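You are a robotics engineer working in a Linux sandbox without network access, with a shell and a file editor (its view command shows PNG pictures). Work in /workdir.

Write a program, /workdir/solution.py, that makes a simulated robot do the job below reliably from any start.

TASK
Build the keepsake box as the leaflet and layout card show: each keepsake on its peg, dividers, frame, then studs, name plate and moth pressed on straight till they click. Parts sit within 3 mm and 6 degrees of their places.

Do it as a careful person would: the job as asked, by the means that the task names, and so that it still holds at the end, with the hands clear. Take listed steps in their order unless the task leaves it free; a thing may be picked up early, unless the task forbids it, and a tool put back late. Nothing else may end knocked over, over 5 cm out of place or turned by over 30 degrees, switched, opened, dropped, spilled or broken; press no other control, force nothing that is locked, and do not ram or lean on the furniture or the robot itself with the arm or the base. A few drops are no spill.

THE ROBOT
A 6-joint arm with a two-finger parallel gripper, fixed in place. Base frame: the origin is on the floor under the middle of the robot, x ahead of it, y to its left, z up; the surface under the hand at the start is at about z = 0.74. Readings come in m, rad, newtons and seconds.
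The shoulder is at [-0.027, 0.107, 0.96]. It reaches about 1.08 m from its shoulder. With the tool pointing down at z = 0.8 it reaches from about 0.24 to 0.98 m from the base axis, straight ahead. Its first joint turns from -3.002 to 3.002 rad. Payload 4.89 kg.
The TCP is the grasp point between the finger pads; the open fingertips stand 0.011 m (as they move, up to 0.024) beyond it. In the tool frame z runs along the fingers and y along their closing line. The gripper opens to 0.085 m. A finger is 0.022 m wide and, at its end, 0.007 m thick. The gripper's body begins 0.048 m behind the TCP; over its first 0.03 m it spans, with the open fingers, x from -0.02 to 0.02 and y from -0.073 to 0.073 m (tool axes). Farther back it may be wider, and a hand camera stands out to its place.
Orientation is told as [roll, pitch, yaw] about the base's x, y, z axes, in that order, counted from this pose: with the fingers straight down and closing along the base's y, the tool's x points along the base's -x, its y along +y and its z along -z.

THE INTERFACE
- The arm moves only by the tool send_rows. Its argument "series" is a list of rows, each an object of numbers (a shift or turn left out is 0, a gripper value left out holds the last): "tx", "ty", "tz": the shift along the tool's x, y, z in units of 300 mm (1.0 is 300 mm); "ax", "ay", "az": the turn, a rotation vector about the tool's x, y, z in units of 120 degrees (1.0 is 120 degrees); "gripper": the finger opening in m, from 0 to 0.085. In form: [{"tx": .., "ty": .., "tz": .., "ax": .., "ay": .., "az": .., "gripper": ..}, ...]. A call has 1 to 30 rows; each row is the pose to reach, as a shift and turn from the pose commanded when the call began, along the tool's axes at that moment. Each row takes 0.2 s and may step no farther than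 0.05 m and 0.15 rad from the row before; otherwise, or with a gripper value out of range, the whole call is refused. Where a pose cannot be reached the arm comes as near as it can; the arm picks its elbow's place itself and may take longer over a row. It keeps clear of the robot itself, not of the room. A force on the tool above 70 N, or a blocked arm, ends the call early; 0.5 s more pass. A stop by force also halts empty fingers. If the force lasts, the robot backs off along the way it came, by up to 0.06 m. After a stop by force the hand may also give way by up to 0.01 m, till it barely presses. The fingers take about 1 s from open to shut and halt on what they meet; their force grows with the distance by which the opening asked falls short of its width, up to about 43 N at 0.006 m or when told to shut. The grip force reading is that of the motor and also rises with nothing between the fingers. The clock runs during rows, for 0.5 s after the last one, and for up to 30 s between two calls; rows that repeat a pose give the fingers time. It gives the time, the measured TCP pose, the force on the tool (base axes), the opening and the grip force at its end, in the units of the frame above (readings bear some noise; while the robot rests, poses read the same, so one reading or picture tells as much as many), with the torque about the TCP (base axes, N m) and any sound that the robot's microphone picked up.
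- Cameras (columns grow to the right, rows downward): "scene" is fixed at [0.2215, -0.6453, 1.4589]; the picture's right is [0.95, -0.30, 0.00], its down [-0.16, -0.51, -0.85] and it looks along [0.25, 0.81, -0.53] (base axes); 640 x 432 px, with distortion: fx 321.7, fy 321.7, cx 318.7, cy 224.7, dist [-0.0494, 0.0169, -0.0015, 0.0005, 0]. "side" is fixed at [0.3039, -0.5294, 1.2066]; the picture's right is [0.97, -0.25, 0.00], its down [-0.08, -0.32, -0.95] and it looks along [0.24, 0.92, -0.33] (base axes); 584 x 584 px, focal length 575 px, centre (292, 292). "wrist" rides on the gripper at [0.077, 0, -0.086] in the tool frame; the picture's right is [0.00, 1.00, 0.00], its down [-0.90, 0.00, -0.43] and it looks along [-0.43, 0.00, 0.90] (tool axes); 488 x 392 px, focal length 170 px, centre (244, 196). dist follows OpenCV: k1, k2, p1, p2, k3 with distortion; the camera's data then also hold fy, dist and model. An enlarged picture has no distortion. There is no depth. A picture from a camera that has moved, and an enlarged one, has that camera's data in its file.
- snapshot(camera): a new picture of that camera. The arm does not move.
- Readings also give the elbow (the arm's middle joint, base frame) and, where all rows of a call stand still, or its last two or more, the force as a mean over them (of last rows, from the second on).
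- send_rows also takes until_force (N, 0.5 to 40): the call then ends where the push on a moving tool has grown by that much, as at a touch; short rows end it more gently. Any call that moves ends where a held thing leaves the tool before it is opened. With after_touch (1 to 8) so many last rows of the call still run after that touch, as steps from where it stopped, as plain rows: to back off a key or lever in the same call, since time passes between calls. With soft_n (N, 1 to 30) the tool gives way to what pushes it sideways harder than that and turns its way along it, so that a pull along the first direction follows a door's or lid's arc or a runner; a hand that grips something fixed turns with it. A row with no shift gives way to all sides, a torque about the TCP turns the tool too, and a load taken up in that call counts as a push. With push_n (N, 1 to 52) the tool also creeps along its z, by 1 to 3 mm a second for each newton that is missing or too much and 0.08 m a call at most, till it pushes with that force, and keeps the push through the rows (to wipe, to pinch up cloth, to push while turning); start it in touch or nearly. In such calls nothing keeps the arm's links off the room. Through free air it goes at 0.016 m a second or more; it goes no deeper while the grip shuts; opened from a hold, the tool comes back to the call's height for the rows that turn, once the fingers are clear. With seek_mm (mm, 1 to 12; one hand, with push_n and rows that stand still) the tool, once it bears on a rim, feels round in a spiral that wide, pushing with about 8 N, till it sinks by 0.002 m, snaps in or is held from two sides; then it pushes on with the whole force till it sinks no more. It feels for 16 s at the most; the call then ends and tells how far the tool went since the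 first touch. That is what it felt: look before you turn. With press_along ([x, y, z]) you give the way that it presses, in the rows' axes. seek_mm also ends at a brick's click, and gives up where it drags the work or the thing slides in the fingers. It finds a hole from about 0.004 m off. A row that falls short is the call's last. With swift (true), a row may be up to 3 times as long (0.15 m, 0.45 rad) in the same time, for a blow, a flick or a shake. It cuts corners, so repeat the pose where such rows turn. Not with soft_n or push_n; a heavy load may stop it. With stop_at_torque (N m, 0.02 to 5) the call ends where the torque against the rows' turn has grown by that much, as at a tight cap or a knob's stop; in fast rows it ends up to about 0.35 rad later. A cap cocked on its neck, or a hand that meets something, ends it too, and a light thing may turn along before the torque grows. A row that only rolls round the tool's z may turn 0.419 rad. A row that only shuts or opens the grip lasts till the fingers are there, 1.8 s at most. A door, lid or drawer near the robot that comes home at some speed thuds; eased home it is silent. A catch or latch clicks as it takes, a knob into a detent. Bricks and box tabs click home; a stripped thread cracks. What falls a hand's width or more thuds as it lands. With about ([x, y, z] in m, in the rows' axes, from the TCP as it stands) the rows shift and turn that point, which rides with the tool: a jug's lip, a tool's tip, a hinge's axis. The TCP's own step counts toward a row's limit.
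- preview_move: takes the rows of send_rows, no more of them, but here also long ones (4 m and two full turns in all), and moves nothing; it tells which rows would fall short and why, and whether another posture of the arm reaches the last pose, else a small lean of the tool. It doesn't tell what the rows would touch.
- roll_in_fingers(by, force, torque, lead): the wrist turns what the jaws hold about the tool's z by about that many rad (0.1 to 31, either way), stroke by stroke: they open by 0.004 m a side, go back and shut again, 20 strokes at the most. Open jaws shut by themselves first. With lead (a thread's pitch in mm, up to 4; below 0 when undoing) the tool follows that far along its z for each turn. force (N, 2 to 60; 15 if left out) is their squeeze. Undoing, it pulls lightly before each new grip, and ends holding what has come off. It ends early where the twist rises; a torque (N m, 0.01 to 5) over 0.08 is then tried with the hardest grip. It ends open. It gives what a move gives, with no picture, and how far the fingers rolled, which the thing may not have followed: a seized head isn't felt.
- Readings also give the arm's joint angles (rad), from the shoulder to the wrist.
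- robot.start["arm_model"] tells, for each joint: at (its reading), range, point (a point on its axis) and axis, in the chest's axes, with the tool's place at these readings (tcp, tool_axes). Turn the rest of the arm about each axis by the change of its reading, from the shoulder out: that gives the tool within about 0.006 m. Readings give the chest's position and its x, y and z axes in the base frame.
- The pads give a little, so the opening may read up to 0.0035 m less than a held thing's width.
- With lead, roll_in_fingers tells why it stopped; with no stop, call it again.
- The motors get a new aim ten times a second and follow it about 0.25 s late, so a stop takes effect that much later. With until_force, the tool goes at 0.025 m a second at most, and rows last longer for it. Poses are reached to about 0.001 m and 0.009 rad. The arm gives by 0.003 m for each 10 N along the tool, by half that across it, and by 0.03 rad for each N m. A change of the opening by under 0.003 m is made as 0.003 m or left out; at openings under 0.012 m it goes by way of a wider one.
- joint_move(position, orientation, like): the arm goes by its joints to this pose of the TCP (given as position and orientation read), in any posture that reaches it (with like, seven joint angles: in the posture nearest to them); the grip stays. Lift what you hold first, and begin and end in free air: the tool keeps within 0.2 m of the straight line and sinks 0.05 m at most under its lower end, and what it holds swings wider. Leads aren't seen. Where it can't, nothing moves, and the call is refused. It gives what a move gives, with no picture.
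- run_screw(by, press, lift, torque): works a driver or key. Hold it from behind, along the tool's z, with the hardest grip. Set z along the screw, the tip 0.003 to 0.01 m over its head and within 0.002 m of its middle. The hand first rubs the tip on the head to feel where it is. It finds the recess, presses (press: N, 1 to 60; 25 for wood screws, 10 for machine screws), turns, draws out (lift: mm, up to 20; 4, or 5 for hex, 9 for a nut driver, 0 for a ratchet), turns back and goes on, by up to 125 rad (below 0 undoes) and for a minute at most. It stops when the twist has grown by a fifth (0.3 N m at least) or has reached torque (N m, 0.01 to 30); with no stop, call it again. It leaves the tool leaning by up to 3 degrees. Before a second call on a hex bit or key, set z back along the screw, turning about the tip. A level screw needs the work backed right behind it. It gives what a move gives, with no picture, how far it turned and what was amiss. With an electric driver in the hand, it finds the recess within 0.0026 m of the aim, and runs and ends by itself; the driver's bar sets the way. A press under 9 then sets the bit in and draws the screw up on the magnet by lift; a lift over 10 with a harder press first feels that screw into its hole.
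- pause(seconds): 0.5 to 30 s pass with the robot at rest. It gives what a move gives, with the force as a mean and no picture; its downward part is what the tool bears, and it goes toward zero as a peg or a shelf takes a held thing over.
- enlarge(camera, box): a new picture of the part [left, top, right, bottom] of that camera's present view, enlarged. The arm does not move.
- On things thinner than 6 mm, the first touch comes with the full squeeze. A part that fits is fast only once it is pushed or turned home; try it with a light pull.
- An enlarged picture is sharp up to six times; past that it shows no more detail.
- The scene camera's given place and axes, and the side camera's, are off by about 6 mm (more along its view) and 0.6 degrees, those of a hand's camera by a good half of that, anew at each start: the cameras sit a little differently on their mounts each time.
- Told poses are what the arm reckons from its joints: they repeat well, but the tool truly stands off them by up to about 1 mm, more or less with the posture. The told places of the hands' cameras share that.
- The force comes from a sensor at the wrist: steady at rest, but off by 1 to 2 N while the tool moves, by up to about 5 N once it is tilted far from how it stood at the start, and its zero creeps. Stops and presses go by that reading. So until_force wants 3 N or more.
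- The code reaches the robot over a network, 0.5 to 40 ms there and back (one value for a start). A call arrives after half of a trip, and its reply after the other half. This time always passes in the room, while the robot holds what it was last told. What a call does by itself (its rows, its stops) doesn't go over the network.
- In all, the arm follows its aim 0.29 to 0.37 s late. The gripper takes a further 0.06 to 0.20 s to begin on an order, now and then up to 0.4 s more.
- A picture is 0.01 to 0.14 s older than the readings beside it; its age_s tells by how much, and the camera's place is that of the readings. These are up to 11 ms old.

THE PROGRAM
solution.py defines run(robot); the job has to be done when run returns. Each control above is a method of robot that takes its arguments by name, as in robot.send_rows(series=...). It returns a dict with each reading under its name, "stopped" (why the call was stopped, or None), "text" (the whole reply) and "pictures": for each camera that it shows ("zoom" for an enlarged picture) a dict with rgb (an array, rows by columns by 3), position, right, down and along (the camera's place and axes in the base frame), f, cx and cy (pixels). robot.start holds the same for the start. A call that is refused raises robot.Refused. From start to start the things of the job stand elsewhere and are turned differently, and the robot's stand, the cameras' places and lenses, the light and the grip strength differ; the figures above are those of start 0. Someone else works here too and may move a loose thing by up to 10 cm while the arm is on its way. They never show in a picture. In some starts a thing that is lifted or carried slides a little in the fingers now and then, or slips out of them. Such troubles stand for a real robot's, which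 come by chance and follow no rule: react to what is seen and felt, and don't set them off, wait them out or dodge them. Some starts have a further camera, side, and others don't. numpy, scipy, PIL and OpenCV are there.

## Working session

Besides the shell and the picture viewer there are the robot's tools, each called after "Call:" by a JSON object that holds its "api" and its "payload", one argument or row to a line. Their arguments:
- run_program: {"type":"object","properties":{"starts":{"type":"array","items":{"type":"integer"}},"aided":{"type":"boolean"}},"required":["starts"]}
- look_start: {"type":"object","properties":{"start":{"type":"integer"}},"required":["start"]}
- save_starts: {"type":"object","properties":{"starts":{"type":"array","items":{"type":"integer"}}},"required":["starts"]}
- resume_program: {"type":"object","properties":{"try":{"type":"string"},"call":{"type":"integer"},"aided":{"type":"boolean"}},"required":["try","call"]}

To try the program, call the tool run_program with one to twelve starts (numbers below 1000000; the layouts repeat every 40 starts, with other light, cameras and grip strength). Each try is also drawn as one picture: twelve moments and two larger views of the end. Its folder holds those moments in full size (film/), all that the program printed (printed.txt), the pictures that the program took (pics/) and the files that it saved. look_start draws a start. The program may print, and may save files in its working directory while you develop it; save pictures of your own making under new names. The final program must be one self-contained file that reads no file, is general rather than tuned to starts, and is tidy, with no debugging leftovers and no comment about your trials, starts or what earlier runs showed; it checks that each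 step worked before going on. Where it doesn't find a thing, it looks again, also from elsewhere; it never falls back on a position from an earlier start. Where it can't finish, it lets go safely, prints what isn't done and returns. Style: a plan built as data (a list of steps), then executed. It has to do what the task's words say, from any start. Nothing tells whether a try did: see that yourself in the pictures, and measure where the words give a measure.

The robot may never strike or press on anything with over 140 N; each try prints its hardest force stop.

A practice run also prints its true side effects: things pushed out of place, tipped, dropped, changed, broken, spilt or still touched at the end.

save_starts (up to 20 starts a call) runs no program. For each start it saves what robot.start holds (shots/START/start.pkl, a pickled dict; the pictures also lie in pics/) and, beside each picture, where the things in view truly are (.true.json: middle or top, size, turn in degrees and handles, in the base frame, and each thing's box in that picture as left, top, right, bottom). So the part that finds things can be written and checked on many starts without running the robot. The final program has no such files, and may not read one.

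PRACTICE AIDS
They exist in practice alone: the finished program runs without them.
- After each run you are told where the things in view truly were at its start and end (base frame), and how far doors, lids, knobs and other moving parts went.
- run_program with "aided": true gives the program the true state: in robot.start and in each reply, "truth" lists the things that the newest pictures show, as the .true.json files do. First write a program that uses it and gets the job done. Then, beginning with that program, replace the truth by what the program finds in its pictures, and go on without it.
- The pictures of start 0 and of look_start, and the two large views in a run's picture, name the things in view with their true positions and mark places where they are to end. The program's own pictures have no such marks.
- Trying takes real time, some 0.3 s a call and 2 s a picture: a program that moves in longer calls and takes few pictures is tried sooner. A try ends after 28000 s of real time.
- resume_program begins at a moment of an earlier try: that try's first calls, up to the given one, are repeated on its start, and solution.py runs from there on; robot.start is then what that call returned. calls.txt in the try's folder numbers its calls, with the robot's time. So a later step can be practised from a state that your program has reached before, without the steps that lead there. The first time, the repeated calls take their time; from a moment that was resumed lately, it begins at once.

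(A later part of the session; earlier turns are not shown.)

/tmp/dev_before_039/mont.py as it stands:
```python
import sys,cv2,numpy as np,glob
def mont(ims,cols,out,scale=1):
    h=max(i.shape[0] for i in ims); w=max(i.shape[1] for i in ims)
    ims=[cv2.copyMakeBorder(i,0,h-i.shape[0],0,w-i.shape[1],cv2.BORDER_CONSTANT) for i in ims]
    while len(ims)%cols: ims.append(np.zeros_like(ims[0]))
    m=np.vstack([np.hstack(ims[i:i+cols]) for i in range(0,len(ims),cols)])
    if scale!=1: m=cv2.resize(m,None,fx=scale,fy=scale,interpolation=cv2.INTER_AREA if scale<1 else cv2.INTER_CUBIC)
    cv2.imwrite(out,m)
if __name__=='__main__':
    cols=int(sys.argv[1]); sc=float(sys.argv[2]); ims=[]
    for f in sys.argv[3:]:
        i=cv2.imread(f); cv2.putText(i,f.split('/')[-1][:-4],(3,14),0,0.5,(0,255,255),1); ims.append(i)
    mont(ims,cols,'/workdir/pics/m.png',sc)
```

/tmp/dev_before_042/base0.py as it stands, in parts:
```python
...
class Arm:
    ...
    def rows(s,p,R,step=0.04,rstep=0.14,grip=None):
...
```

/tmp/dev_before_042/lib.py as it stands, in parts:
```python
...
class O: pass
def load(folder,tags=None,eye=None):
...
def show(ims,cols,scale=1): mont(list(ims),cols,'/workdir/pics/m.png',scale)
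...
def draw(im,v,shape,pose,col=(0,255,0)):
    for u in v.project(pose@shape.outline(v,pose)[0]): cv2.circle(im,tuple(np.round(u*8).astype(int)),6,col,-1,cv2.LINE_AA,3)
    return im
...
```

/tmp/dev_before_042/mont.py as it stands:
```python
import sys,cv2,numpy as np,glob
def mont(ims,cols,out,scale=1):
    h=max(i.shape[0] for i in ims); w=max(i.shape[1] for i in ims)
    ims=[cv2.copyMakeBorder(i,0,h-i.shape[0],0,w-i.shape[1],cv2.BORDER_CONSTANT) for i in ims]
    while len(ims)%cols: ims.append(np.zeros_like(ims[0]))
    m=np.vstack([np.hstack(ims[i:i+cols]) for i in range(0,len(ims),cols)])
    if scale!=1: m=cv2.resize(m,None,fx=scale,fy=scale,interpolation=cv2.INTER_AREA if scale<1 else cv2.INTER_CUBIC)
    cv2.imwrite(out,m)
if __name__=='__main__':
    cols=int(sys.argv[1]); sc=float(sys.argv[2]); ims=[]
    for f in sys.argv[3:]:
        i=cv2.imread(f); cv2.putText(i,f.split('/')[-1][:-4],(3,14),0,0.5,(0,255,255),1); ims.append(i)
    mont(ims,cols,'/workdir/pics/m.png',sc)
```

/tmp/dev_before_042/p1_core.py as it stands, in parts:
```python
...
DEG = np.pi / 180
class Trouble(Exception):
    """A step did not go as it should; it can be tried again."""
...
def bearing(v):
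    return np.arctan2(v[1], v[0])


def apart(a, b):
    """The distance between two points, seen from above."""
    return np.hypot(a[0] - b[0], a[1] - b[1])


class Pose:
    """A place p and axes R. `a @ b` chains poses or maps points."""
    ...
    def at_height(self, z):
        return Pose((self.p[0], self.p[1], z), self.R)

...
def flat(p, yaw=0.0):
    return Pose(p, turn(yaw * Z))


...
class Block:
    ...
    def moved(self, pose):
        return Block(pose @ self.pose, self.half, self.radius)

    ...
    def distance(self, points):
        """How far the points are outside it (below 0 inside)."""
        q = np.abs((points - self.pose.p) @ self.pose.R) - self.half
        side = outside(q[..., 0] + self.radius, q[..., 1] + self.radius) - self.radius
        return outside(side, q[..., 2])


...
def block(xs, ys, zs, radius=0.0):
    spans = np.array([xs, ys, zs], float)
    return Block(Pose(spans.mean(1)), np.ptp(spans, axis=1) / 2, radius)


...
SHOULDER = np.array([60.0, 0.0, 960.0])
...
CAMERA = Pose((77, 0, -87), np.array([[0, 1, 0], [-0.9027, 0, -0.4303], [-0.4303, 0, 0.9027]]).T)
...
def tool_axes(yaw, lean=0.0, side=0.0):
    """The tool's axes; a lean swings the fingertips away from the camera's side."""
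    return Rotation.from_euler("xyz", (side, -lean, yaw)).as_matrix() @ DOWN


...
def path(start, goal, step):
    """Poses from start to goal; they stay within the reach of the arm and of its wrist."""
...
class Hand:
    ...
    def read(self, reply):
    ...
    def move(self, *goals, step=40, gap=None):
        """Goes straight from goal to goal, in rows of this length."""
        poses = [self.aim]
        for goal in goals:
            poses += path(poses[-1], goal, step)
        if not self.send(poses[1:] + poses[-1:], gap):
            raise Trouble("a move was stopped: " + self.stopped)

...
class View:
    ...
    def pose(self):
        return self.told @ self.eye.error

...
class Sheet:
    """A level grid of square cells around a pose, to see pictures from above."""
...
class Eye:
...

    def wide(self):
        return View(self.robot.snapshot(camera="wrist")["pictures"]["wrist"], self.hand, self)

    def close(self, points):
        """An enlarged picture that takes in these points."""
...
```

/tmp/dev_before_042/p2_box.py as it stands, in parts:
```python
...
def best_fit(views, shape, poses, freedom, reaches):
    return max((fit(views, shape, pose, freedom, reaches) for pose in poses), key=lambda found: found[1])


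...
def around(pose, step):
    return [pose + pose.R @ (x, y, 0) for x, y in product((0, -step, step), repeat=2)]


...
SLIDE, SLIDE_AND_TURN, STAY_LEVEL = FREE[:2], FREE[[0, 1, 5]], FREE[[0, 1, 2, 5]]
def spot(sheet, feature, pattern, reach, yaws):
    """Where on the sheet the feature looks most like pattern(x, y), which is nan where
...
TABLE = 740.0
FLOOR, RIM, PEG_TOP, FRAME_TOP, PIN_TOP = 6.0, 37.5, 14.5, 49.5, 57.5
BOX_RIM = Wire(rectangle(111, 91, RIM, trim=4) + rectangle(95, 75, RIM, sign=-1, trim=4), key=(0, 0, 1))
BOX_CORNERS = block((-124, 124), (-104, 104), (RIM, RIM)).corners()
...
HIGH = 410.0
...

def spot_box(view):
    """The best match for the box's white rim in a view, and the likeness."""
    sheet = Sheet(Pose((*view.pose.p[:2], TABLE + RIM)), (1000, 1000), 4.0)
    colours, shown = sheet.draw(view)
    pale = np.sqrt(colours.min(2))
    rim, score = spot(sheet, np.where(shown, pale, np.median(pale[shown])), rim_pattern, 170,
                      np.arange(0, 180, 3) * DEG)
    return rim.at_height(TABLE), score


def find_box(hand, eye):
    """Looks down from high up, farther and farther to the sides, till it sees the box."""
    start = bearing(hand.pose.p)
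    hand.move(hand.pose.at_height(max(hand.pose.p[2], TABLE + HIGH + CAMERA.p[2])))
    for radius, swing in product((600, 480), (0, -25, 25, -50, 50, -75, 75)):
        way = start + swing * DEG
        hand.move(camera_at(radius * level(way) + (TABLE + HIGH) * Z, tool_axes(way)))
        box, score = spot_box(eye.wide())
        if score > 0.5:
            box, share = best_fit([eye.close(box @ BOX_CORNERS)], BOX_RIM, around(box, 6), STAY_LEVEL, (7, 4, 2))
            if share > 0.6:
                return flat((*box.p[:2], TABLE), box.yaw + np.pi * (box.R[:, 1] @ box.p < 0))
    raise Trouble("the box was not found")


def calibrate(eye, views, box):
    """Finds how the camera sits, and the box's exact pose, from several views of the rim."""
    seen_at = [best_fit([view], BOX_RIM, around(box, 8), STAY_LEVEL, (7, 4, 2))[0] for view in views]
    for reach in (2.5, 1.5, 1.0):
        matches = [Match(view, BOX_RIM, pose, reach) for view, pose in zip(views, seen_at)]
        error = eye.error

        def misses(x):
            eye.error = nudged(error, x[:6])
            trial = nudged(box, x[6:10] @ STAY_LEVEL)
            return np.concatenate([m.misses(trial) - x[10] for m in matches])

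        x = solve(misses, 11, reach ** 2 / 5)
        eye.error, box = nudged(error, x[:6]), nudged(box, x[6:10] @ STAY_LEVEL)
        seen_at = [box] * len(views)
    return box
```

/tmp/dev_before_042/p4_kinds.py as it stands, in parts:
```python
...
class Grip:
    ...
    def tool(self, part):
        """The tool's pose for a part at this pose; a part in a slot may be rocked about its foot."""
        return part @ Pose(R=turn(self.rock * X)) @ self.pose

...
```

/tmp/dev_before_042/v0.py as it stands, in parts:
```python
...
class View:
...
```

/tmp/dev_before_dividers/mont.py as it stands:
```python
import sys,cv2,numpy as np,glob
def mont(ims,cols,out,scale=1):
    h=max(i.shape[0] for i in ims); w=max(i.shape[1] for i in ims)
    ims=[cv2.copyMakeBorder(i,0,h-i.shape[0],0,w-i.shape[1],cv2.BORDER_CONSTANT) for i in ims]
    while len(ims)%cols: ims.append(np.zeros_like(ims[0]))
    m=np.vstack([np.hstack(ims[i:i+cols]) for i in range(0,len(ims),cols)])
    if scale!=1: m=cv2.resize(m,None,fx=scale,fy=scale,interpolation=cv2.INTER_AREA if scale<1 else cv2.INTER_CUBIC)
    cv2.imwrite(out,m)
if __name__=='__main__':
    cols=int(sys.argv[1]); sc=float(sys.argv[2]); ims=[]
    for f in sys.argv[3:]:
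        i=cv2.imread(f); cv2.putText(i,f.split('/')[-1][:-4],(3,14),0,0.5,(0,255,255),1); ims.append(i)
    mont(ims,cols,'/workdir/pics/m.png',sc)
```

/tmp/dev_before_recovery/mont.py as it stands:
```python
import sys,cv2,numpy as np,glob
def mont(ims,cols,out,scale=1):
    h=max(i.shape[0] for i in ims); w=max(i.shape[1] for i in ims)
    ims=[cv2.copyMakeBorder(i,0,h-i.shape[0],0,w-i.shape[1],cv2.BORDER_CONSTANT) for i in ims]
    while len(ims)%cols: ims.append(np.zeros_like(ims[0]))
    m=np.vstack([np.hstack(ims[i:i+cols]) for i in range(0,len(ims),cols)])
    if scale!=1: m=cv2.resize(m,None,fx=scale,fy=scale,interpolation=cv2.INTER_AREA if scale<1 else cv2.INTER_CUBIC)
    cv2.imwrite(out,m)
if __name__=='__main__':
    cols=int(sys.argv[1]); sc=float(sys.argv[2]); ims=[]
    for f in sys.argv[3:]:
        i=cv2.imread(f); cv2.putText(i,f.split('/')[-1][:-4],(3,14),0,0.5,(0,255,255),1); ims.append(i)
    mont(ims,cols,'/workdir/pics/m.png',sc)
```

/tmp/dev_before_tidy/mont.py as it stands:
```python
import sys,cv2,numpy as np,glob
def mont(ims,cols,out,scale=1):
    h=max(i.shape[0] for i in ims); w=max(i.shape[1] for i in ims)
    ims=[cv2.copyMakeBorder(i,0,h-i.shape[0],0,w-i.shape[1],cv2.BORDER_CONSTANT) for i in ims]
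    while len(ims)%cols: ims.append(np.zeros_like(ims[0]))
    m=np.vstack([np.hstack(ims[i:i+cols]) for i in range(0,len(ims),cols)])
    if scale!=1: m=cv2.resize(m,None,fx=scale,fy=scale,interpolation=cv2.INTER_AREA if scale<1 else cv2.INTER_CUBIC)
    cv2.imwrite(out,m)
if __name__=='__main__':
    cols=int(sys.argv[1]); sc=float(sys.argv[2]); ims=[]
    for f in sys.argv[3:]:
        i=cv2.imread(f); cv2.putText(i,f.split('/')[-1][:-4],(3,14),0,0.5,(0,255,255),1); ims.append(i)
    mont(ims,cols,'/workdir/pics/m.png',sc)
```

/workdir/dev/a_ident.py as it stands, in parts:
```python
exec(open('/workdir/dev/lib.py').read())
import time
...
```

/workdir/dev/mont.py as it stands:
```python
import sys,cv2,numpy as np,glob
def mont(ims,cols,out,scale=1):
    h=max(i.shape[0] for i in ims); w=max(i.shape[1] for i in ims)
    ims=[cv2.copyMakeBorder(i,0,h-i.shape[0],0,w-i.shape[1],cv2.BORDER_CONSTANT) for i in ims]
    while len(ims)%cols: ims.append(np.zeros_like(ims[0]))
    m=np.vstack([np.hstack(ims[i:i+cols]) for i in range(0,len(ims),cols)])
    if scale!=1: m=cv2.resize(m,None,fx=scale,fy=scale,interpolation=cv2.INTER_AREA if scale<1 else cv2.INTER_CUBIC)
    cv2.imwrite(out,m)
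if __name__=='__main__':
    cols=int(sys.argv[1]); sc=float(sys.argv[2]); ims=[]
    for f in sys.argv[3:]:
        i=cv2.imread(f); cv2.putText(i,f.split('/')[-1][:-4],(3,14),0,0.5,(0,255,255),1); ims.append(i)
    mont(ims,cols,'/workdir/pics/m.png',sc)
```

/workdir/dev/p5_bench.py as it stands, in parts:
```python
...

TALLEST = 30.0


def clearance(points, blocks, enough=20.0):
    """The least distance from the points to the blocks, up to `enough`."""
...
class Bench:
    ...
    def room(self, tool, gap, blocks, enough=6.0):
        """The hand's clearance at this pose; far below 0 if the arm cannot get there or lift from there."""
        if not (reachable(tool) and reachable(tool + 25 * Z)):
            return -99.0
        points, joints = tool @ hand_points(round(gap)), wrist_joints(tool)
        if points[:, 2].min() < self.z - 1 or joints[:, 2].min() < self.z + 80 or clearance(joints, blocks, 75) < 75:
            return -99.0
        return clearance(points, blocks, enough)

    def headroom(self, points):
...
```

```bash
cd /workdir && cat runs/046_start20/pics/*.json | tr -d ' \n' | sed 's/}/}\n/g' | cut -c1-420; python3 - <<'EOF'
import cv2,sys
sys.path.insert(0,'/workdir/dev')
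from mont import mont
f='/workdir/runs/046_start20/pics/'
mont([cv2.imread(f+n+'.png') for n in ('000_scene','000_side','000_wrist','003_wrist')],2,'/workdir/pics/m.png',1)
EOF
python3 - <<'EOF'
import pickle,glob,numpy as np,json
np.set_printoptions(precision=2,suppress=True,linewidth=200)
for n in sorted(int(p.split('/')[-1]) for p in glob.glob('/workdir/shots/*') if p.split('/')[-1].isdigit()):
    d=pickle.load(open(f'/workdir/shots/{n}/start.pkl','rb'))
    T=[t for f in glob.glob(f'/workdir/shots/{n}/pics/*.true.json') for t in json.load(open(f))['things']]
    c=np.mean([t['centre'] for t in T],0); p=np.array(d['position'])
    print(n,p,np.array(d['orientation']),'bear %.0f'%np.degrees(np.arctan2(p[1],p[0])),'things %.0f'%np.degrees(np.arctan2(c[1],c[0])),np.array(d.get('joint angles',d.get('joint_angles',[0]))),list(d['pictures']))
EOF
```

```text
{"position":[0.0509,0.6505,1.2962],"right":[0.4741,-0.8805,0.0],"down":[-0.8667,-0.4666,-0.1764],"along":[0.1554,0.0836,-0.9843],"f":230.3,"cx":318.7,"cy":224.7,"fy":230.3,"dist":[-0.0494,0.0169,-0.0015,0.0005,0],"model":"radial","age_s":0.017}
{"position":[-0.668,1.0422,1.7685],"right":[-0.3431,-0.9393,0.0],"down":[-0.6356,0.2322,-0.7363],"along":[0.6916,-0.2526,-0.6767],"f":732.3,"cx":292.0,"cy":292.0,"age_s":0.045}
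{"position":[0.4392,0.0863,1.1523],"right":[-0.0,1.0,-0.0009],"down":[0.9034,0.0004,0.4288],"along":[0.4288,-0.0007,-0.9034],"f":169.5,"cx":244.0,"cy":196.0,"age_s":0.037}
{"position":[0.592,0.0988,1.1498],"right":[-0.1646,0.9864,-0.0025],"down":[0.8908,0.1498,0.4291],"along":[0.4236,0.0685,-0.9033],"f":169.5,"cx":244.0,"cy":196.0,"age_s":0.019}
0 [0.43 0.47 1.05] [0. 0. 0.] bear 48 things 29 [0.68 0.24 0.   1.53 1.77 1.57 0.68] ['scene', 'wrist', 'side']
1 [0.36 0.54 0.99] [ 0.  0. -0.] bear 57 things 16 [0.85 0.31 0.   1.61 1.92 1.57 0.85] ['scene', 'wrist', 'side']
2 [0.29 0.53 1.08] [0. 0. 0.] bear 61 things 30 [0.92 0.17 0.   1.56 1.73 1.57 0.92] ['scene', 'wrist', 'side']
3 [0.29 0.35 1.07] [-0.  0.  0.] bear 50 things 25 [ 0.67 -0.21  0.    1.95  1.73  1.57  0.67] ['scene', 'wrist', 'side']
4 [0.32 0.55 0.99] [0. 0. 0.] bear 60 things 29 [0.91 0.29 0.   1.64 1.93 1.57 0.91] ['scene', 'wrist', 'side']
5 [0.43 0.43 1.07] [0. 0. 0.] bear 45 things 33 [0.63 0.15 0.   1.59 1.74 1.57 0.63] ['scene', 'wrist', 'side']
6 [0.54 0.33 1.03] [0. 0. 0.] bear 31 things 25 [0.37 0.21 0.   1.62 1.83 1.57 0.37] ['scene', 'wrist', 'side']
7 [0.49 0.37 1.01] [0. 0. 0.] bear 37 things 28 [0.47 0.19 0.   1.71 1.9  1.57 0.47] ['scene', 'wrist', 'side']
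8 [ 0.27 -0.5   1.01] [0. 0. 0.] bear -61 things -52 [-1.42  0.13  0.    1.77  1.9   1.57 -1.42] ['scene', 'wrist', 'side']
9 [0.63 0.17 0.99] [ 0. -0. -0.] bear 15 things 29 [0.06 0.25 0.   1.68 1.93 1.57 0.06] ['scene', 'wrist', 'side']
10 [0.55 0.08 1.03] [0. 0. 0.] bear 8 things 26 [-0.12  0.02  0.    1.86  1.88  1.57 -0.12] ['scene', 'wrist', 'side']
11 [0.58 0.12 1.03] [0. 0. 0.] bear 11 things 27 [-0.04  0.1   0.    1.77  1.87  1.57 -0.04] ['scene', 'wrist', 'side']
12 [0.52 0.37 1.08] [0. 0. 0.] bear 36 things 33 [0.45 0.22 0.   1.48 1.7  1.57 0.45] ['scene', 'wrist', 'side']
13 [0.57 0.2  1.09] [0. 0. 0.] bear 19 things 26 [0.13 0.11 0.   1.58 1.69 1.57 0.13] ['scene', 'wrist', 'side']
14 [ 0.59 -0.16  1.07] [0. 0. 0.] bear -15 things 17 [-0.54  0.13  0.    1.62  1.76  1.57 -0.54] ['scene', 'wrist', 'side']
15 [0.08 0.58 1.05] [-0.  0.  0.] bear 82 things 34 [1.31 0.19 0.   1.59 1.78 1.57 1.31] ['scene', 'wrist', 'side']
16 [0.55 0.12 0.99] [0. 0. 0.] bear 13 things 21 [-0.02  0.05  0.    1.92  1.97  1.57 -0.02] ['scene', 'wrist', 'side']
17 [0.53 0.29 1.08] [ 0. -0.  0.] bear 28 things 30 [0.3  0.1  0.   1.64 1.74 1.57 0.3 ] ['scene', 'wrist', 'side']
18 [0.36 0.36 1.05] [0. 0. 0.] bear 45 things 38 [ 0.58 -0.07  0.    1.89  1.82  1.57  0.58] ['scene', 'wrist', 'side']
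19 [0.51 0.25 1.03] [ 0.  0. -0.] bear 27 things 33 [0.25 0.06 0.   1.81 1.87 1.57 0.26] ['scene', 'wrist', 'side']
```

View /workdir/pics/m.png

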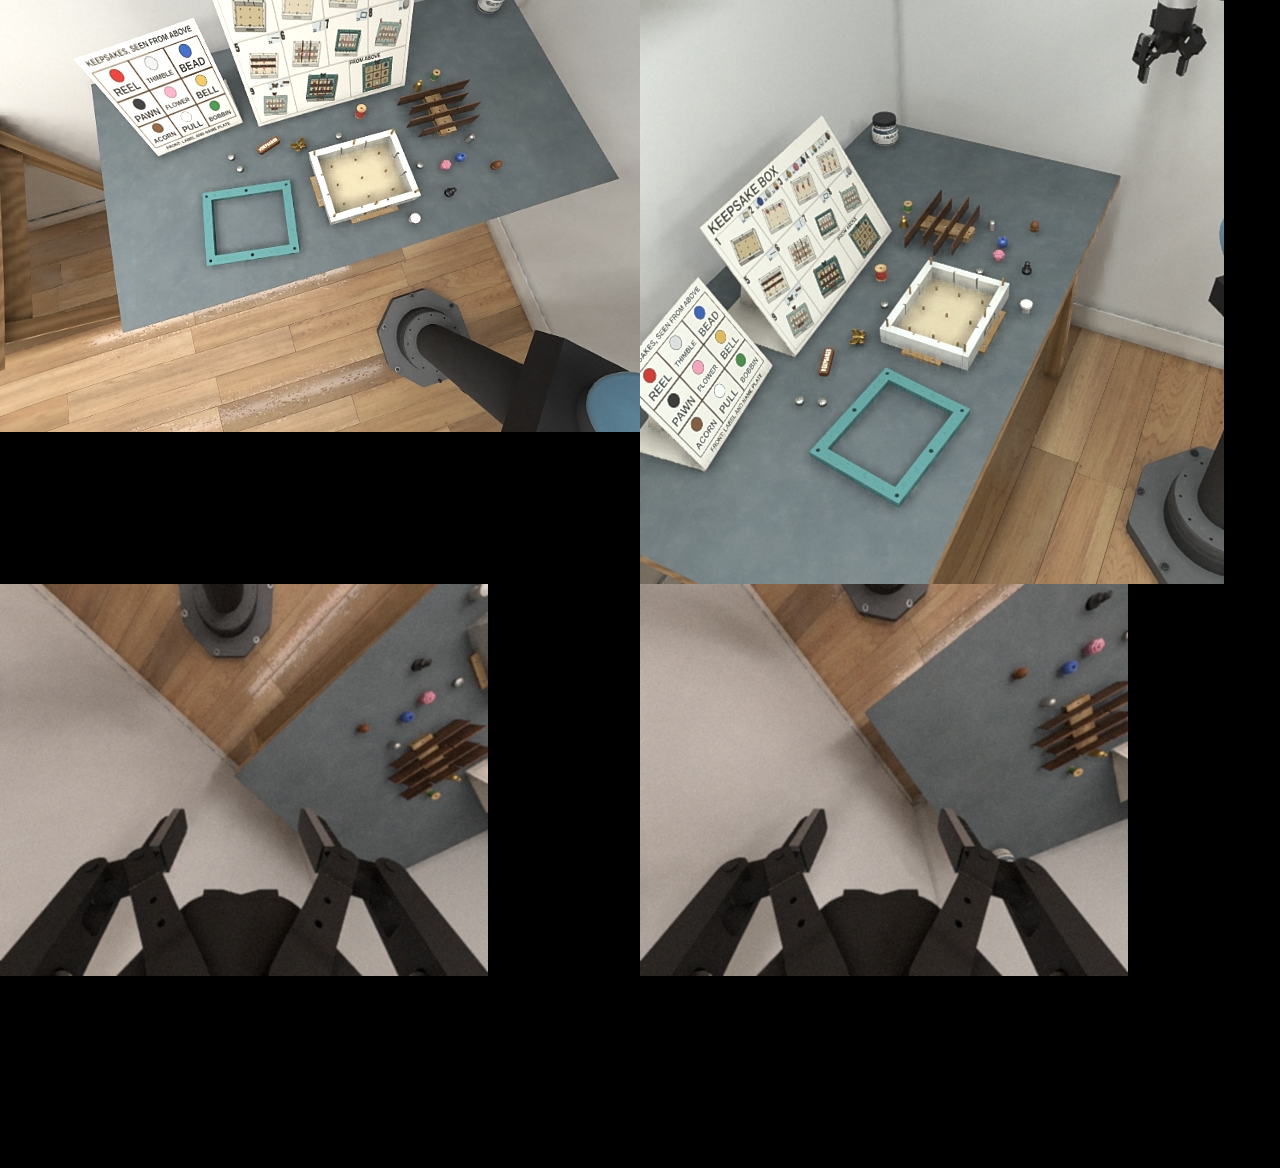

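```bash
cd /workdir; cat > /tmp/aim.py <<'EOF'
import pickle,glob,numpy as np,json,os
np.set_printoptions(precision=0,suppress=True,linewidth=200)
box={}
for f in glob.glob('/workdir/runs/*/box2.pkl'):
    n=int(f.split('start')[-1].split('/')[0]); b=pickle.load(open(f,'rb')); box[n%40]=(b['p'],b['R'])
c=np.sqrt(.5); R=np.array([[c,c,0],[-c,c,0],[0,0,1]])
for n,p in {20:(301,654),21:(549,335),22:(478,478),23:(619,477),24:(620,336),25:(513,513),26:(618,478),27:(619,335),28:(477,407),29:(619,478)}.items(): box[n]=(np.array([*p,740.]),R)
seen=set(); rows=[]
for f in sorted(glob.glob('/workdir/runs/*/pics/000_scene.json')+glob.glob('/workdir/shots/*/pics/000_scene.json')):
    n=int(f.split('start')[-1].split('/')[0]) if 'runs' in f else int(f.split('/')[3])
    if n in seen or n%40 not in box: continue
    seen.add(n); p,R=box[n%40]; out=[]
    for cam in('scene','side'):
        g=f.replace('scene',cam)
        if not os.path.exists(g): out.append(None); continue
        d=json.load(open(g)); P=1000*np.array(d['position']); A=np.array(d['along']); q=P+A*(740-P[2])/A[2]; out.append(((q-p)@R)[:2])
    w=1000*np.array(json.load(open(f.replace('scene','wrist')))['position'])+(77,0,-87)
    rows.append((n%40,n,out,(-p@R)[:2],((w-p)@R)))
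for r in sorted(rows,key=lambda r:r[:2]): print(r[1],'scene',r[2][0],'side',r[2][1],'robot',r[3],'hand',r[4])
EOF
python3 /tmp/aim.py
```

```text
0 scene [ 35. -11.] side [-145.  280.] robot [ -50. -725.] hand [-81. -88. 315.]
160 scene [ -92. -161.] side [-23.  44.] robot [ -50. -725.] hand [-215. -305.  255.]
1 scene [-493.  677.] side [15. 17.] robot [-201. -675.] hand [-331.  -43.  247.]
2 scene [-211. -176.] side [-38.  81.] robot [ -49. -775.] hand [-216. -198.  336.]
3 scene [-162. -134.] side [-311.  334.] robot [-150. -724.] hand [-194. -272.  331.]
163 scene [-205. -205.] side [-40.  92.] robot [-150. -724.] hand [-288. -177.  320.]
4 scene [-757. 1082.] side [13. 95.] robot [ -49. -774.] hand [-212. -162.  246.]
5 scene [-278. -228.] side [ -7. -75.] robot [  -0. -675.] hand [ -2. -66. 331.]
165 scene [ 61. 275.] side [21. 75.] robot [  -0. -675.] hand [-195.  -68.  299.]
6 scene [-137.  -41.] side [10. 42.] robot [-150. -775.] hand [  -1. -158.  293.]
7 scene [-97.   8.] side [29. 92.] robot [ -51. -724.] hand [  35. -115.  270.]
167 scene [-42.  25.] side [-1. 16.] robot [ -51. -724.] hand [ 265. -261.  265.]
8 scene [-144. 1263.] side [156.  85.] robot [ 100. -625.] hand [259. -78. 271.]
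168 scene [ 229. -424.] side [-33. 125.] robot [ 100. -625.] hand [-209. -202.  302.]
9 scene [  44. -231.] side [132.  40.] robot [-100. -775.] hand [ 225. -215.  251.]
10 scene [  30. -153.] side [-13.  46.] robot [-150. -725.] hand [ 186. -279.  285.]
170 scene [-64. -13.] side [-18.  19.] robot [-150. -725.] hand [-257. -271.  267.]
11 scene [-117. -405.] side [ 71. 102.] robot [-100. -724.] hand [ 228. -231.  286.]
12 scene [ -38. -195.] side [-46.  21.] robot [ -49. -675.] hand [ 56. -38. 342.]
172 scene [ -49. -304.] side [-101.   85.] robot [ -49. -675.] hand [-99. -91. 350.]
13 scene [-134.  225.] side [-35. 110.] robot [-150. -676.] hand [ 113. -127.  352.]
173 scene [-137.  136.] side [  2. 156.] robot [-150. -676.] hand [ 226. -260.  293.]
14 scene [-33. 112.] side [  3. 120.] robot [-201. -624.] hand [ 335. -321.  325.]
174 scene [-846.  588.] side [-20.  28.] robot [-201. -624.] hand [-417.  -87.  272.]
15 scene [-251. -190.] side [  1. -11.] robot [   1. -675.] hand [-355. -210.  310.]
16 scene [-209. -480.] side [36. 47.] robot [-199. -725.] hand [ 100. -250.  249.]
17 scene [-167.   92.] side [-14.  35.] robot [ -51. -726.] hand [ 120. -153.  337.]
177 scene [-105.  -58.] side [-195.  340.] robot [ -51. -726.] hand [ 274. -268.  323.]
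18 scene [ -46. -728.] side [-129.   54.] robot [  -0. -725.] hand [   1. -213.  306.]
19 scene [159. 115.] side [-61. 191.] robot [   2. -725.] hand [ 181. -183.  288.]
20 scene [-146.  -84.] side [55. 61.] robot [ 250. -675.] hand [ 554. -249.  325.]
21 scene [-481.  -76.] side [46. -8.] robot [-151. -625.] hand [-124.   -0.  276.]
22 scene [ -91. -147.] side [-92. 153.] robot [   0. -676.] hand [ 219. -160.  252.]
23 scene [14. -9.] side [ 30. -46.] robot [-100. -775.] hand [ 226. -320.  269.]
24 scene [14. 61.] side [-25.  52.] robot [-201. -676.] hand [  86. -167.  337.]
25 scene [ -54. -128.] side [-32.  -1.] robot [  -0. -725.] hand [ 190. -197.  256.]
26 scene [ 34. -18.] side [-57. 125.] robot [ -99. -775.] hand [-202. -323.  265.]
27 scene [-159. -344.] side [  7. -51.] robot [-201. -675.] hand [ 121. -168.  327.]
28 scene [-182.  -95.] side [-42.  82.] robot [ -49. -625.] hand [-223. -211.  252.]
29 scene [ -22. -186.] side [12. 64.] robot [-100. -776.] hand [ 145. -246.  246.]
```

```bash
cd /workdir && cat > /tmp/sb.py <<'EOF'
exec(open('/workdir/dev/lib.py').read())
import time
from multiprocessing import Pool
cv2.setNumThreads(1)
box={}
for f in glob.glob('/workdir/runs/*/box2.pkl'):
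    n=int(f.split('start')[-1].split('/')[0]); b=pickle.load(open(f,'rb')); box[n%40]=b['p']
for n,p in {20:(301,654),21:(549,335),22:(478,478),23:(619,477),24:(620,336),25:(513,513),26:(618,478),27:(619,335),28:(477,407),29:(619,478)}.items(): box[n]=np.array([*p,740.])
def mk(g,tool):
    d=json.load(open(g)); d['rgb']=cv2.imread(g[:-4]+'png')[...,::-1].copy(); h=O(); h.pose=tool; h.gap=85; e=O(); e.error=Pose(); return View(d,h,e)
def spot_box2(view):
    sheet = Sheet(Pose((450,0, TABLE + RIM)), (1200, 2100), 5.0)
    colours, shown = sheet.draw(view)
    pale = np.sqrt(colours.min(2))
    rim, score = spot(sheet, np.where(shown, pale, np.median(pale[shown])), rim_pattern, 170, np.arange(0, 180, 5) * DEG)
    return rim.at_height(TABLE), score
jobs={}
for f in sorted(glob.glob('/workdir/runs/*/pics/000_scene.json')+glob.glob('/workdir/shots/*/pics/000_scene.json')):
    n=int(f.split('start')[-1].split('/')[0]) if 'runs' in f else int(f.split('/')[3])
    if 'runs' in f and f.split('/')[3][:3] in('042','043','044','045'): continue
    jobs.setdefault(n,f)
def one(a):
    n,f=a; w=1000*np.array(json.load(open(f.replace('scene','wrist')))['position'])+(77,0,-87); tool=Pose(w,DOWN); s='%3d d%4.0f '%(n,apart(w,box[n%40]))
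    for cam in('wrist','scene','side'):
        g=f.replace('scene',cam)
        if os.path.exists(g):
            t=time.time(); p,sc=spot_box2(mk(g,tool)); s+=' %s %.2f err %4.0f'%(cam,sc,apart(p.p,box[n%40]))
    return s+' %.1fs'%(time.time()-t)
if __name__=='__main__':
    with Pool(4) as P: print('\n'.join(P.map(one,sorted(jobs.items()))))
EOF
nproc; time python3 /tmp/sb.py
```

```text
2
  0 d 120  wrist 0.87 err    5 scene 0.63 err    5 side 0.62 err   15 0.4s
  1 d 334  wrist 0.47 err  277 scene 0.68 err   19 side 0.75 err    8 0.2s
  2 d 294  wrist 0.80 err    4 scene 0.90 err    4 side 0.78 err    7 0.3s
  3 d 334  wrist 0.70 err    3 scene 0.80 err    9 side 0.60 err   12 0.4s
  4 d 267  wrist 0.68 err   11 scene 0.74 err   40 side 0.71 err    5 0.4s
  5 d  66  wrist 0.72 err    5 scene 0.78 err   36 side 0.68 err    5 0.4s
  6 d 158  wrist 0.79 err    4 scene 0.84 err   21 side 0.74 err   20 0.2s
  7 d 120  wrist 0.75 err    7 scene 0.84 err    1 side 0.79 err   16 0.4s
  8 d 271  wrist 0.54 err  324 scene 0.72 err   26 side 0.72 err   17 0.4s
  9 d 311  wrist 0.74 err    4 scene 0.83 err    6 side 0.65 err   11 0.4s
 10 d 335  wrist 0.71 err    6 scene 0.80 err    2 side 0.83 err    2 0.4s
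 11 d 325  wrist 0.77 err    6 scene 0.80 err    8 side 0.71 err    8 0.4s
 12 d  67  wrist 0.75 err    8 scene 0.80 err   14 side 0.72 err    1 0.4s
 13 d 170  wrist 0.75 err    3 scene 0.81 err    4 side 0.75 err    3 0.4s
 14 d 464  wrist 0.62 err   20 scene 0.84 err    7 side 0.69 err    6 0.4s
 15 d 413  wrist 0.57 err  542 scene 0.84 err   10 side 0.69 err    0 0.3s
 16 d 270  wrist 0.62 err    6 scene 0.78 err   21 side 0.83 err    2 0.2s
 17 d 194  wrist 0.80 err    1 scene 0.76 err    6 side 0.78 err    8 0.4s
 18 d 213  wrist 0.76 err    0 scene 0.76 err   28 side 0.84 err    7 0.4s
 19 d 258  wrist 0.78 err    5 scene 0.83 err    0 side 0.64 err    5 0.4s
 20 d 607  wrist 0.55 err  839 scene 0.89 err    9 side 0.79 err    5 0.4s
 21 d 124  wrist 0.78 err   10 scene 0.73 err    8 side 0.74 err    7 0.4s
 22 d 271  wrist 0.79 err    1 scene 0.84 err   16 side 0.59 err   15 0.2s
 23 d 391  wrist 0.65 err    2 scene 0.85 err   12 side 0.83 err    6 0.3s
 24 d 188  wrist 0.85 err    8 scene 0.83 err   14 side 0.74 err   13 0.4s
 25 d 274  wrist 0.78 err    1 scene 0.86 err   11 side 0.81 err   15 0.4s
 26 d 381  wrist 0.54 err  542 scene 0.81 err   11 side 0.84 err   11 0.4s
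 27 d 207  wrist 0.70 err    8 scene 0.83 err    3 side 0.73 err    3 0.4s
 28 d 307  wrist 0.59 err   11 scene 0.70 err    6 side 0.69 err   11 0.4s
 29 d 286  wrist 0.75 err    6 scene 0.85 err    7 side 0.74 err   11 0.4s
160 d 374  wrist 0.56 err  515 scene 0.83 err    0 side 0.77 err   10 0.4s
163 d 338  wrist 0.64 err    7 scene 0.80 err   22 side 0.75 err    3 0.4s
165 d 206  wrist 0.71 err    7 scene 0.66 err    7 side 0.69 err    5 0.4s
167 d 372  wrist 0.63 err    6 scene 0.79 err   16 side 0.78 err    5 0.4s
168 d 290  wrist 0.87 err    5 scene 0.81 err   13 side 0.75 err    8 0.4s
170 d 374  wrist 0.55 err  483 scene 0.84 err    2 side 0.72 err    4 0.3s
172 d 135  wrist 0.87 err    1 scene 0.75 err   26 side 0.71 err    6 0.2s
173 d 344  wrist 0.78 err    4 scene 0.79 err    4 side 0.79 err   17 0.2s
174 d 426  wrist 0.55 err  291 scene 0.68 err    9 side 0.75 err    6 0.2s
177 d 383  wrist 0.74 err    1 scene 0.72 err    8 side 0.61 err    8 0.2s
real	0m12.164s
user	0m21.351s
sys	0m0.742s
```

```bash
cd /workdir && cat > /tmp/rooms.py <<'EOF'
exec(open('/tmp/sb.py').read().split("def one")[0])
ims=[]
for n,f in sorted(jobs.items()):
    im=cv2.resize(cv2.imread(f[:-4]+'png'),None,fx=0.5,fy=0.5,interpolation=cv2.INTER_AREA); cv2.putText(im,str(n),(3,16),0,0.6,(0,255,255),2); ims.append(im)
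show(ims,5,1)
EOF
python3 /tmp/rooms.py
```

```text
(no output)
```

View /workdir/pics/m.png

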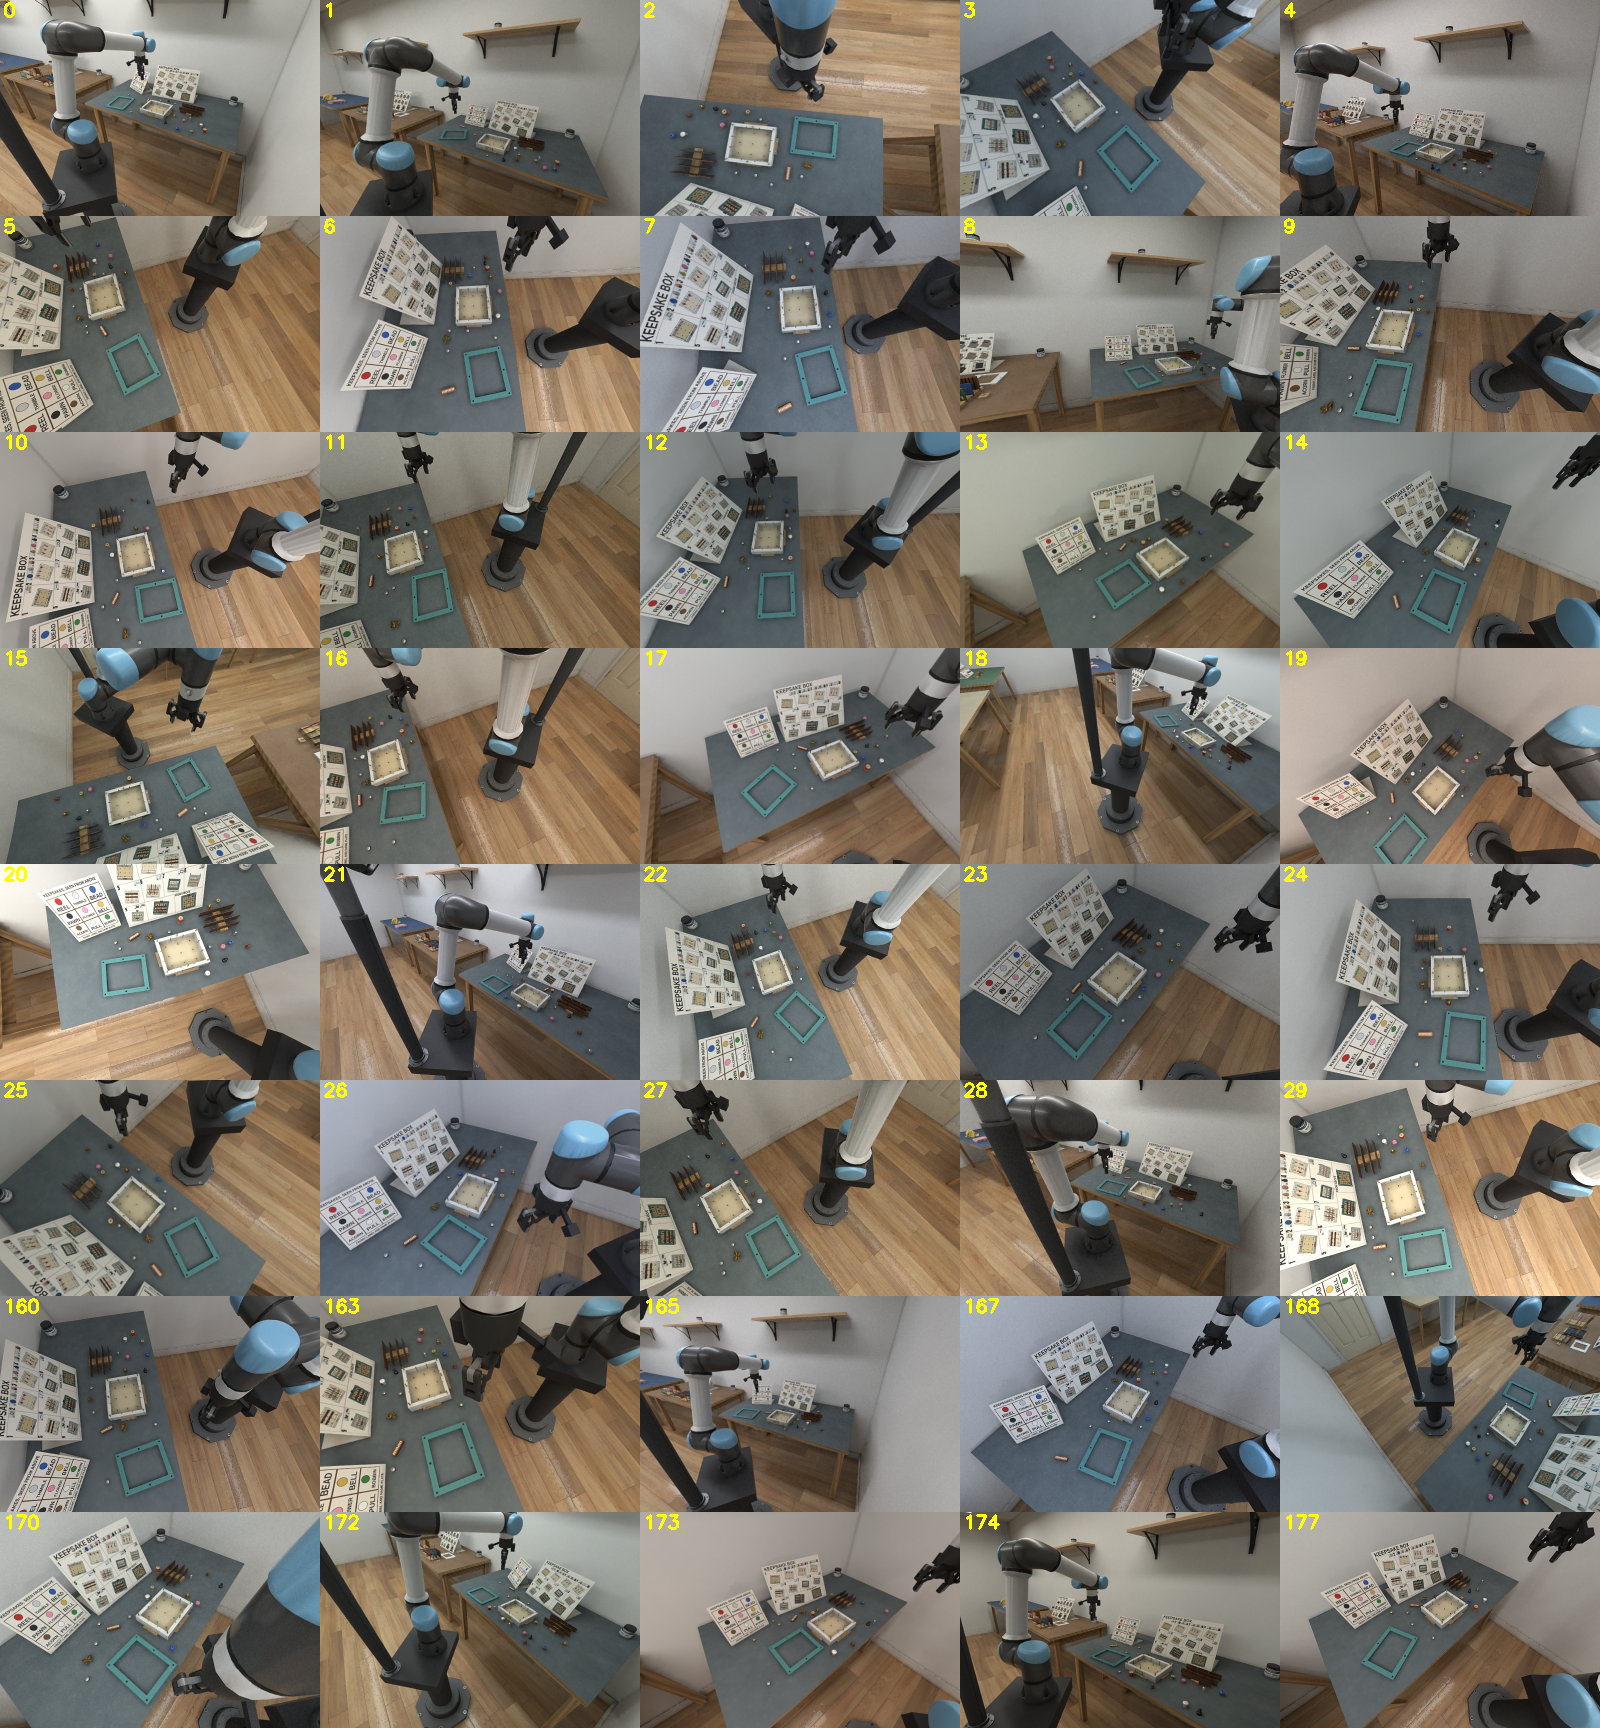

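```bash
cd /workdir && python3 - <<'EOF'
def sub(f,a,b):
    s=open(f).read(); assert s.count(a)==1,(f,a,s.count(a)); open(f,'w').write(s.replace(a,b))
s=open('dev/p2_box.py').read()
a=s.index('def spot_box'); b=s.index('def calibrate')
s=s[:a]+'''def spot_box(view):
    """The best match for the box's white rim in a view, and the likeness."""
    sheet = Sheet(Pose((TABLE + RIM) * Z), (2000, 2000), 4.0)
    colours, shown = sheet.draw(view)
    pale = np.sqrt(colours.min(2))
    rim, score = spot(sheet, np.where(shown, pale, np.median(pale[shown])), rim_pattern, 170,
                      np.arange(0, 180, 3) * DEG)
    return rim.at_height(TABLE), score


def find_box(hand, eye):
    """Looks for the box with every camera, turning the hand on the spot between looks.
    Walls may be near, so the hand only goes where the box has been sighted."""
    hand.move(hand.pose.at_height(max(hand.pose.p[2], TABLE + HIGH + CAMERA.p[2])))
    tried = []
    for least, swing in product((0.62, 0.5), (0, -60, 60)):
        hand.move(Pose(hand.aim.p, tool_axes(bearing(hand.aim.p) + swing * DEG)))
        sightings = [spot_box(eye.wide(camera)) for camera in hand.robot.start["pictures"]]
        support = {box: sum(score for other, score in sightings if apart(box.p, other.p) < 60) for box, _ in sightings
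                   if 450 < apart(box.p, SHOULDER) < 900 and all(apart(box.p, old) > 60 for old in tried)}
        if max(support.values(), default=0) > least:
            place = max(support, key=support.get).p
            tried.append(place)
            hand.move(Pose(place + (HIGH + CAMERA.p[2]) * Z, tool_axes(bearing(place))))
            box, _ = spot_box(eye.wide())
            box, share = best_fit([eye.close(box @ BOX_CORNERS)], BOX_RIM, around(box, 6), STAY_LEVEL, (7, 4, 2))
            if share > 0.6:
                return flat((*box.p[:2], TABLE), box.yaw + np.pi * (box.R[:, 1] @ box.p < 0))
    raise Trouble("the box was not found")


'''+s[b:]
open('dev/p2_box.py','w').write(s)
sub('dev/p1_core.py','''    def wide(self):
        return View(self.robot.snapshot(camera="wrist")["pictures"]["wrist"], self.hand, self)
''','''    def wide(self, camera="wrist"):
        return View(self.robot.snapshot(camera=camera)["pictures"][camera], self.hand, self)
''')
sub('dev/p5_bench.py','''TALLEST = 30.0
''','''TALLEST = 30.0
AIRSPACE = block((-720, 720), (-900, 560), (-100, 900))
''')
sub('dev/p5_bench.py','''            return -99.0
        return clearance(points, blocks, enough)
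''','''            return -99.0
        airspace = AIRSPACE.moved(self.box)
        if airspace.distance(tool.p) > -30 or airspace.distance(joints).max() > -30:
            return -99.0
        return clearance(points, blocks, enough)
''')
sub('dev/p5_bench.py','''        """The hand's clearance at this pose; far below 0 if the arm cannot get there or lift from there."""
''','''        """The hand's clearance at this pose; far below 0 if the arm cannot get there or lift from there,
        or would stick out beyond the table, where walls may be."""
''')
EOF
sed -n '/def room/,/def headroom/p' dev/p5_bench.py; ls runs/046_start25/pics | grep png | tr '\n' ' ' | cut -c1-1500
```

```text
    def room(self, tool, gap, blocks, enough=6.0):
        """The hand's clearance at this pose; far below 0 if the arm cannot get there or lift from there,
        or would stick out beyond the table, where walls may be."""
        if not (reachable(tool) and reachable(tool + 25 * Z)):
            return -99.0
        points, joints = tool @ hand_points(round(gap)), wrist_joints(tool)
        if points[:, 2].min() < self.z - 1 or joints[:, 2].min() < self.z + 80 or clearance(joints, blocks, 75) < 75:
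            return -99.0
        airspace = AIRSPACE.moved(self.box)
        if airspace.distance(tool.p) > -30 or airspace.distance(joints).max() > -30:
            return -99.0
        return clearance(points, blocks, enough)

    def headroom(self, points):
000_scene.png 000_side.png 000_wrist.png 003_wrist.png 004_zoom.png 007_zoom.png 009_zoom.png 012_zoom.png 014_zoom.png 017_zoom.png 019_zoom.png 022_zoom.png 024_wrist.png 026_zoom.png 027_wrist.png 030_zoom.png 031_wrist.png 033_zoom.png 034_wrist.png 036_zoom.png 037_wrist.png 040_zoom.png 041_wrist.png 043_zoom.png 044_wrist.png 046_zoom.png 047_wrist.png 050_zoom.png 051_wrist.png 054_zoom.png 056_zoom.png 059_zoom.png 062_zoom.png 064_zoom.png 065_zoom.png 068_zoom.png 074_zoom.png 076_zoom.png 081_zoom.png 082_zoom.png 088_zoom.png 091_zoom.png 094_zoom.png 095_zoom.png 097_zoom.png 098_zoom.png 101_zoom.png 102_zoom.png 104_zoom.png 105_zoom.png 107_zoom.png 108_zoom.png 111_zoom.png 117_zoom.png 119_zoom.png 124_zoom.png 125_zoom.png 133_zoom.png 135_zoom.png 137_zoom.png 138_wrist.png 141_zoom.png 142_wrist.png 144_zoom.png 145_wrist.png 147_zoom.png 148_wrist.png 150_zoom.png 151_wrist.png 154_zoom.png 155_wrist.png 157_zoom.png 158_wrist.png 160_zoom.png 161_wrist.png 164_zoom.png 166_zoom.png 168_zoom.png 171_zoom.png 173_zoom.png 175_zoom.png 177_zoom.png 179_zoom.png 182_zoom.png 184_zoom.png 186_zoom.png 189_zoom.png 192_zoom.png 194_zoom.png 197_zoom.png 199_zoom.png 203_zoom.png 205_zoom.png 207_zoom.png 209_zoom.png 213_zoom.png 215_zoom.png 217_zoom.png 220_zoom.png 223_zoom.png 226_zoom.png 228_zoom.png 230_zoom.png 235_zoom.png 237_zoom.png 239_zoom.png 241_zoom.png 245_zoom.png 248_zoom.png 250_zoom.png 252_zoom.png 
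```

```bash
cd /workdir && python3 - <<'EOF'
def sub(f,a,b):
    s=open(f).read(); assert s.count(a)==1,(f,a,s.count(a)); open(f,'w').write(s.replace(a,b))
sub('dev/p5_bench.py','block((-720, 720), (-900, 560), (-100, 900))','block((-680, 680), (-900, 520), (-100, 900))')
sub('dev/p5_bench.py','''        airspace = AIRSPACE.moved(self.box)
        if airspace.distance(tool.p) > -30 or airspace.distance(joints).max() > -30:
''','''        if AIRSPACE.moved(self.box).distance(np.vstack([tool.p, joints])).max() > 0:
''')
import cv2,sys
sys.path.insert(0,'/workdir/dev')
from mont import mont
f='/workdir/runs/046_start25/pics/'
mont([cv2.imread(f+n+'.png') for n in ('026_zoom','050_zoom','024_wrist')],3,'/workdir/pics/m.png',1)
EOF
cat runs/046_start25/pics/026_zoom.json | tr -d ' \n'
```

```text
{"position":[0.3532,0.5449,1.1499],"right":[-0.7074,0.7068,0.0003],"down":[0.637,0.6375,0.4333],"along":[0.3061,0.3066,-0.9013],"f":396.2,"cx":243.6,"cy":388.7,"age_s":0.119}
```

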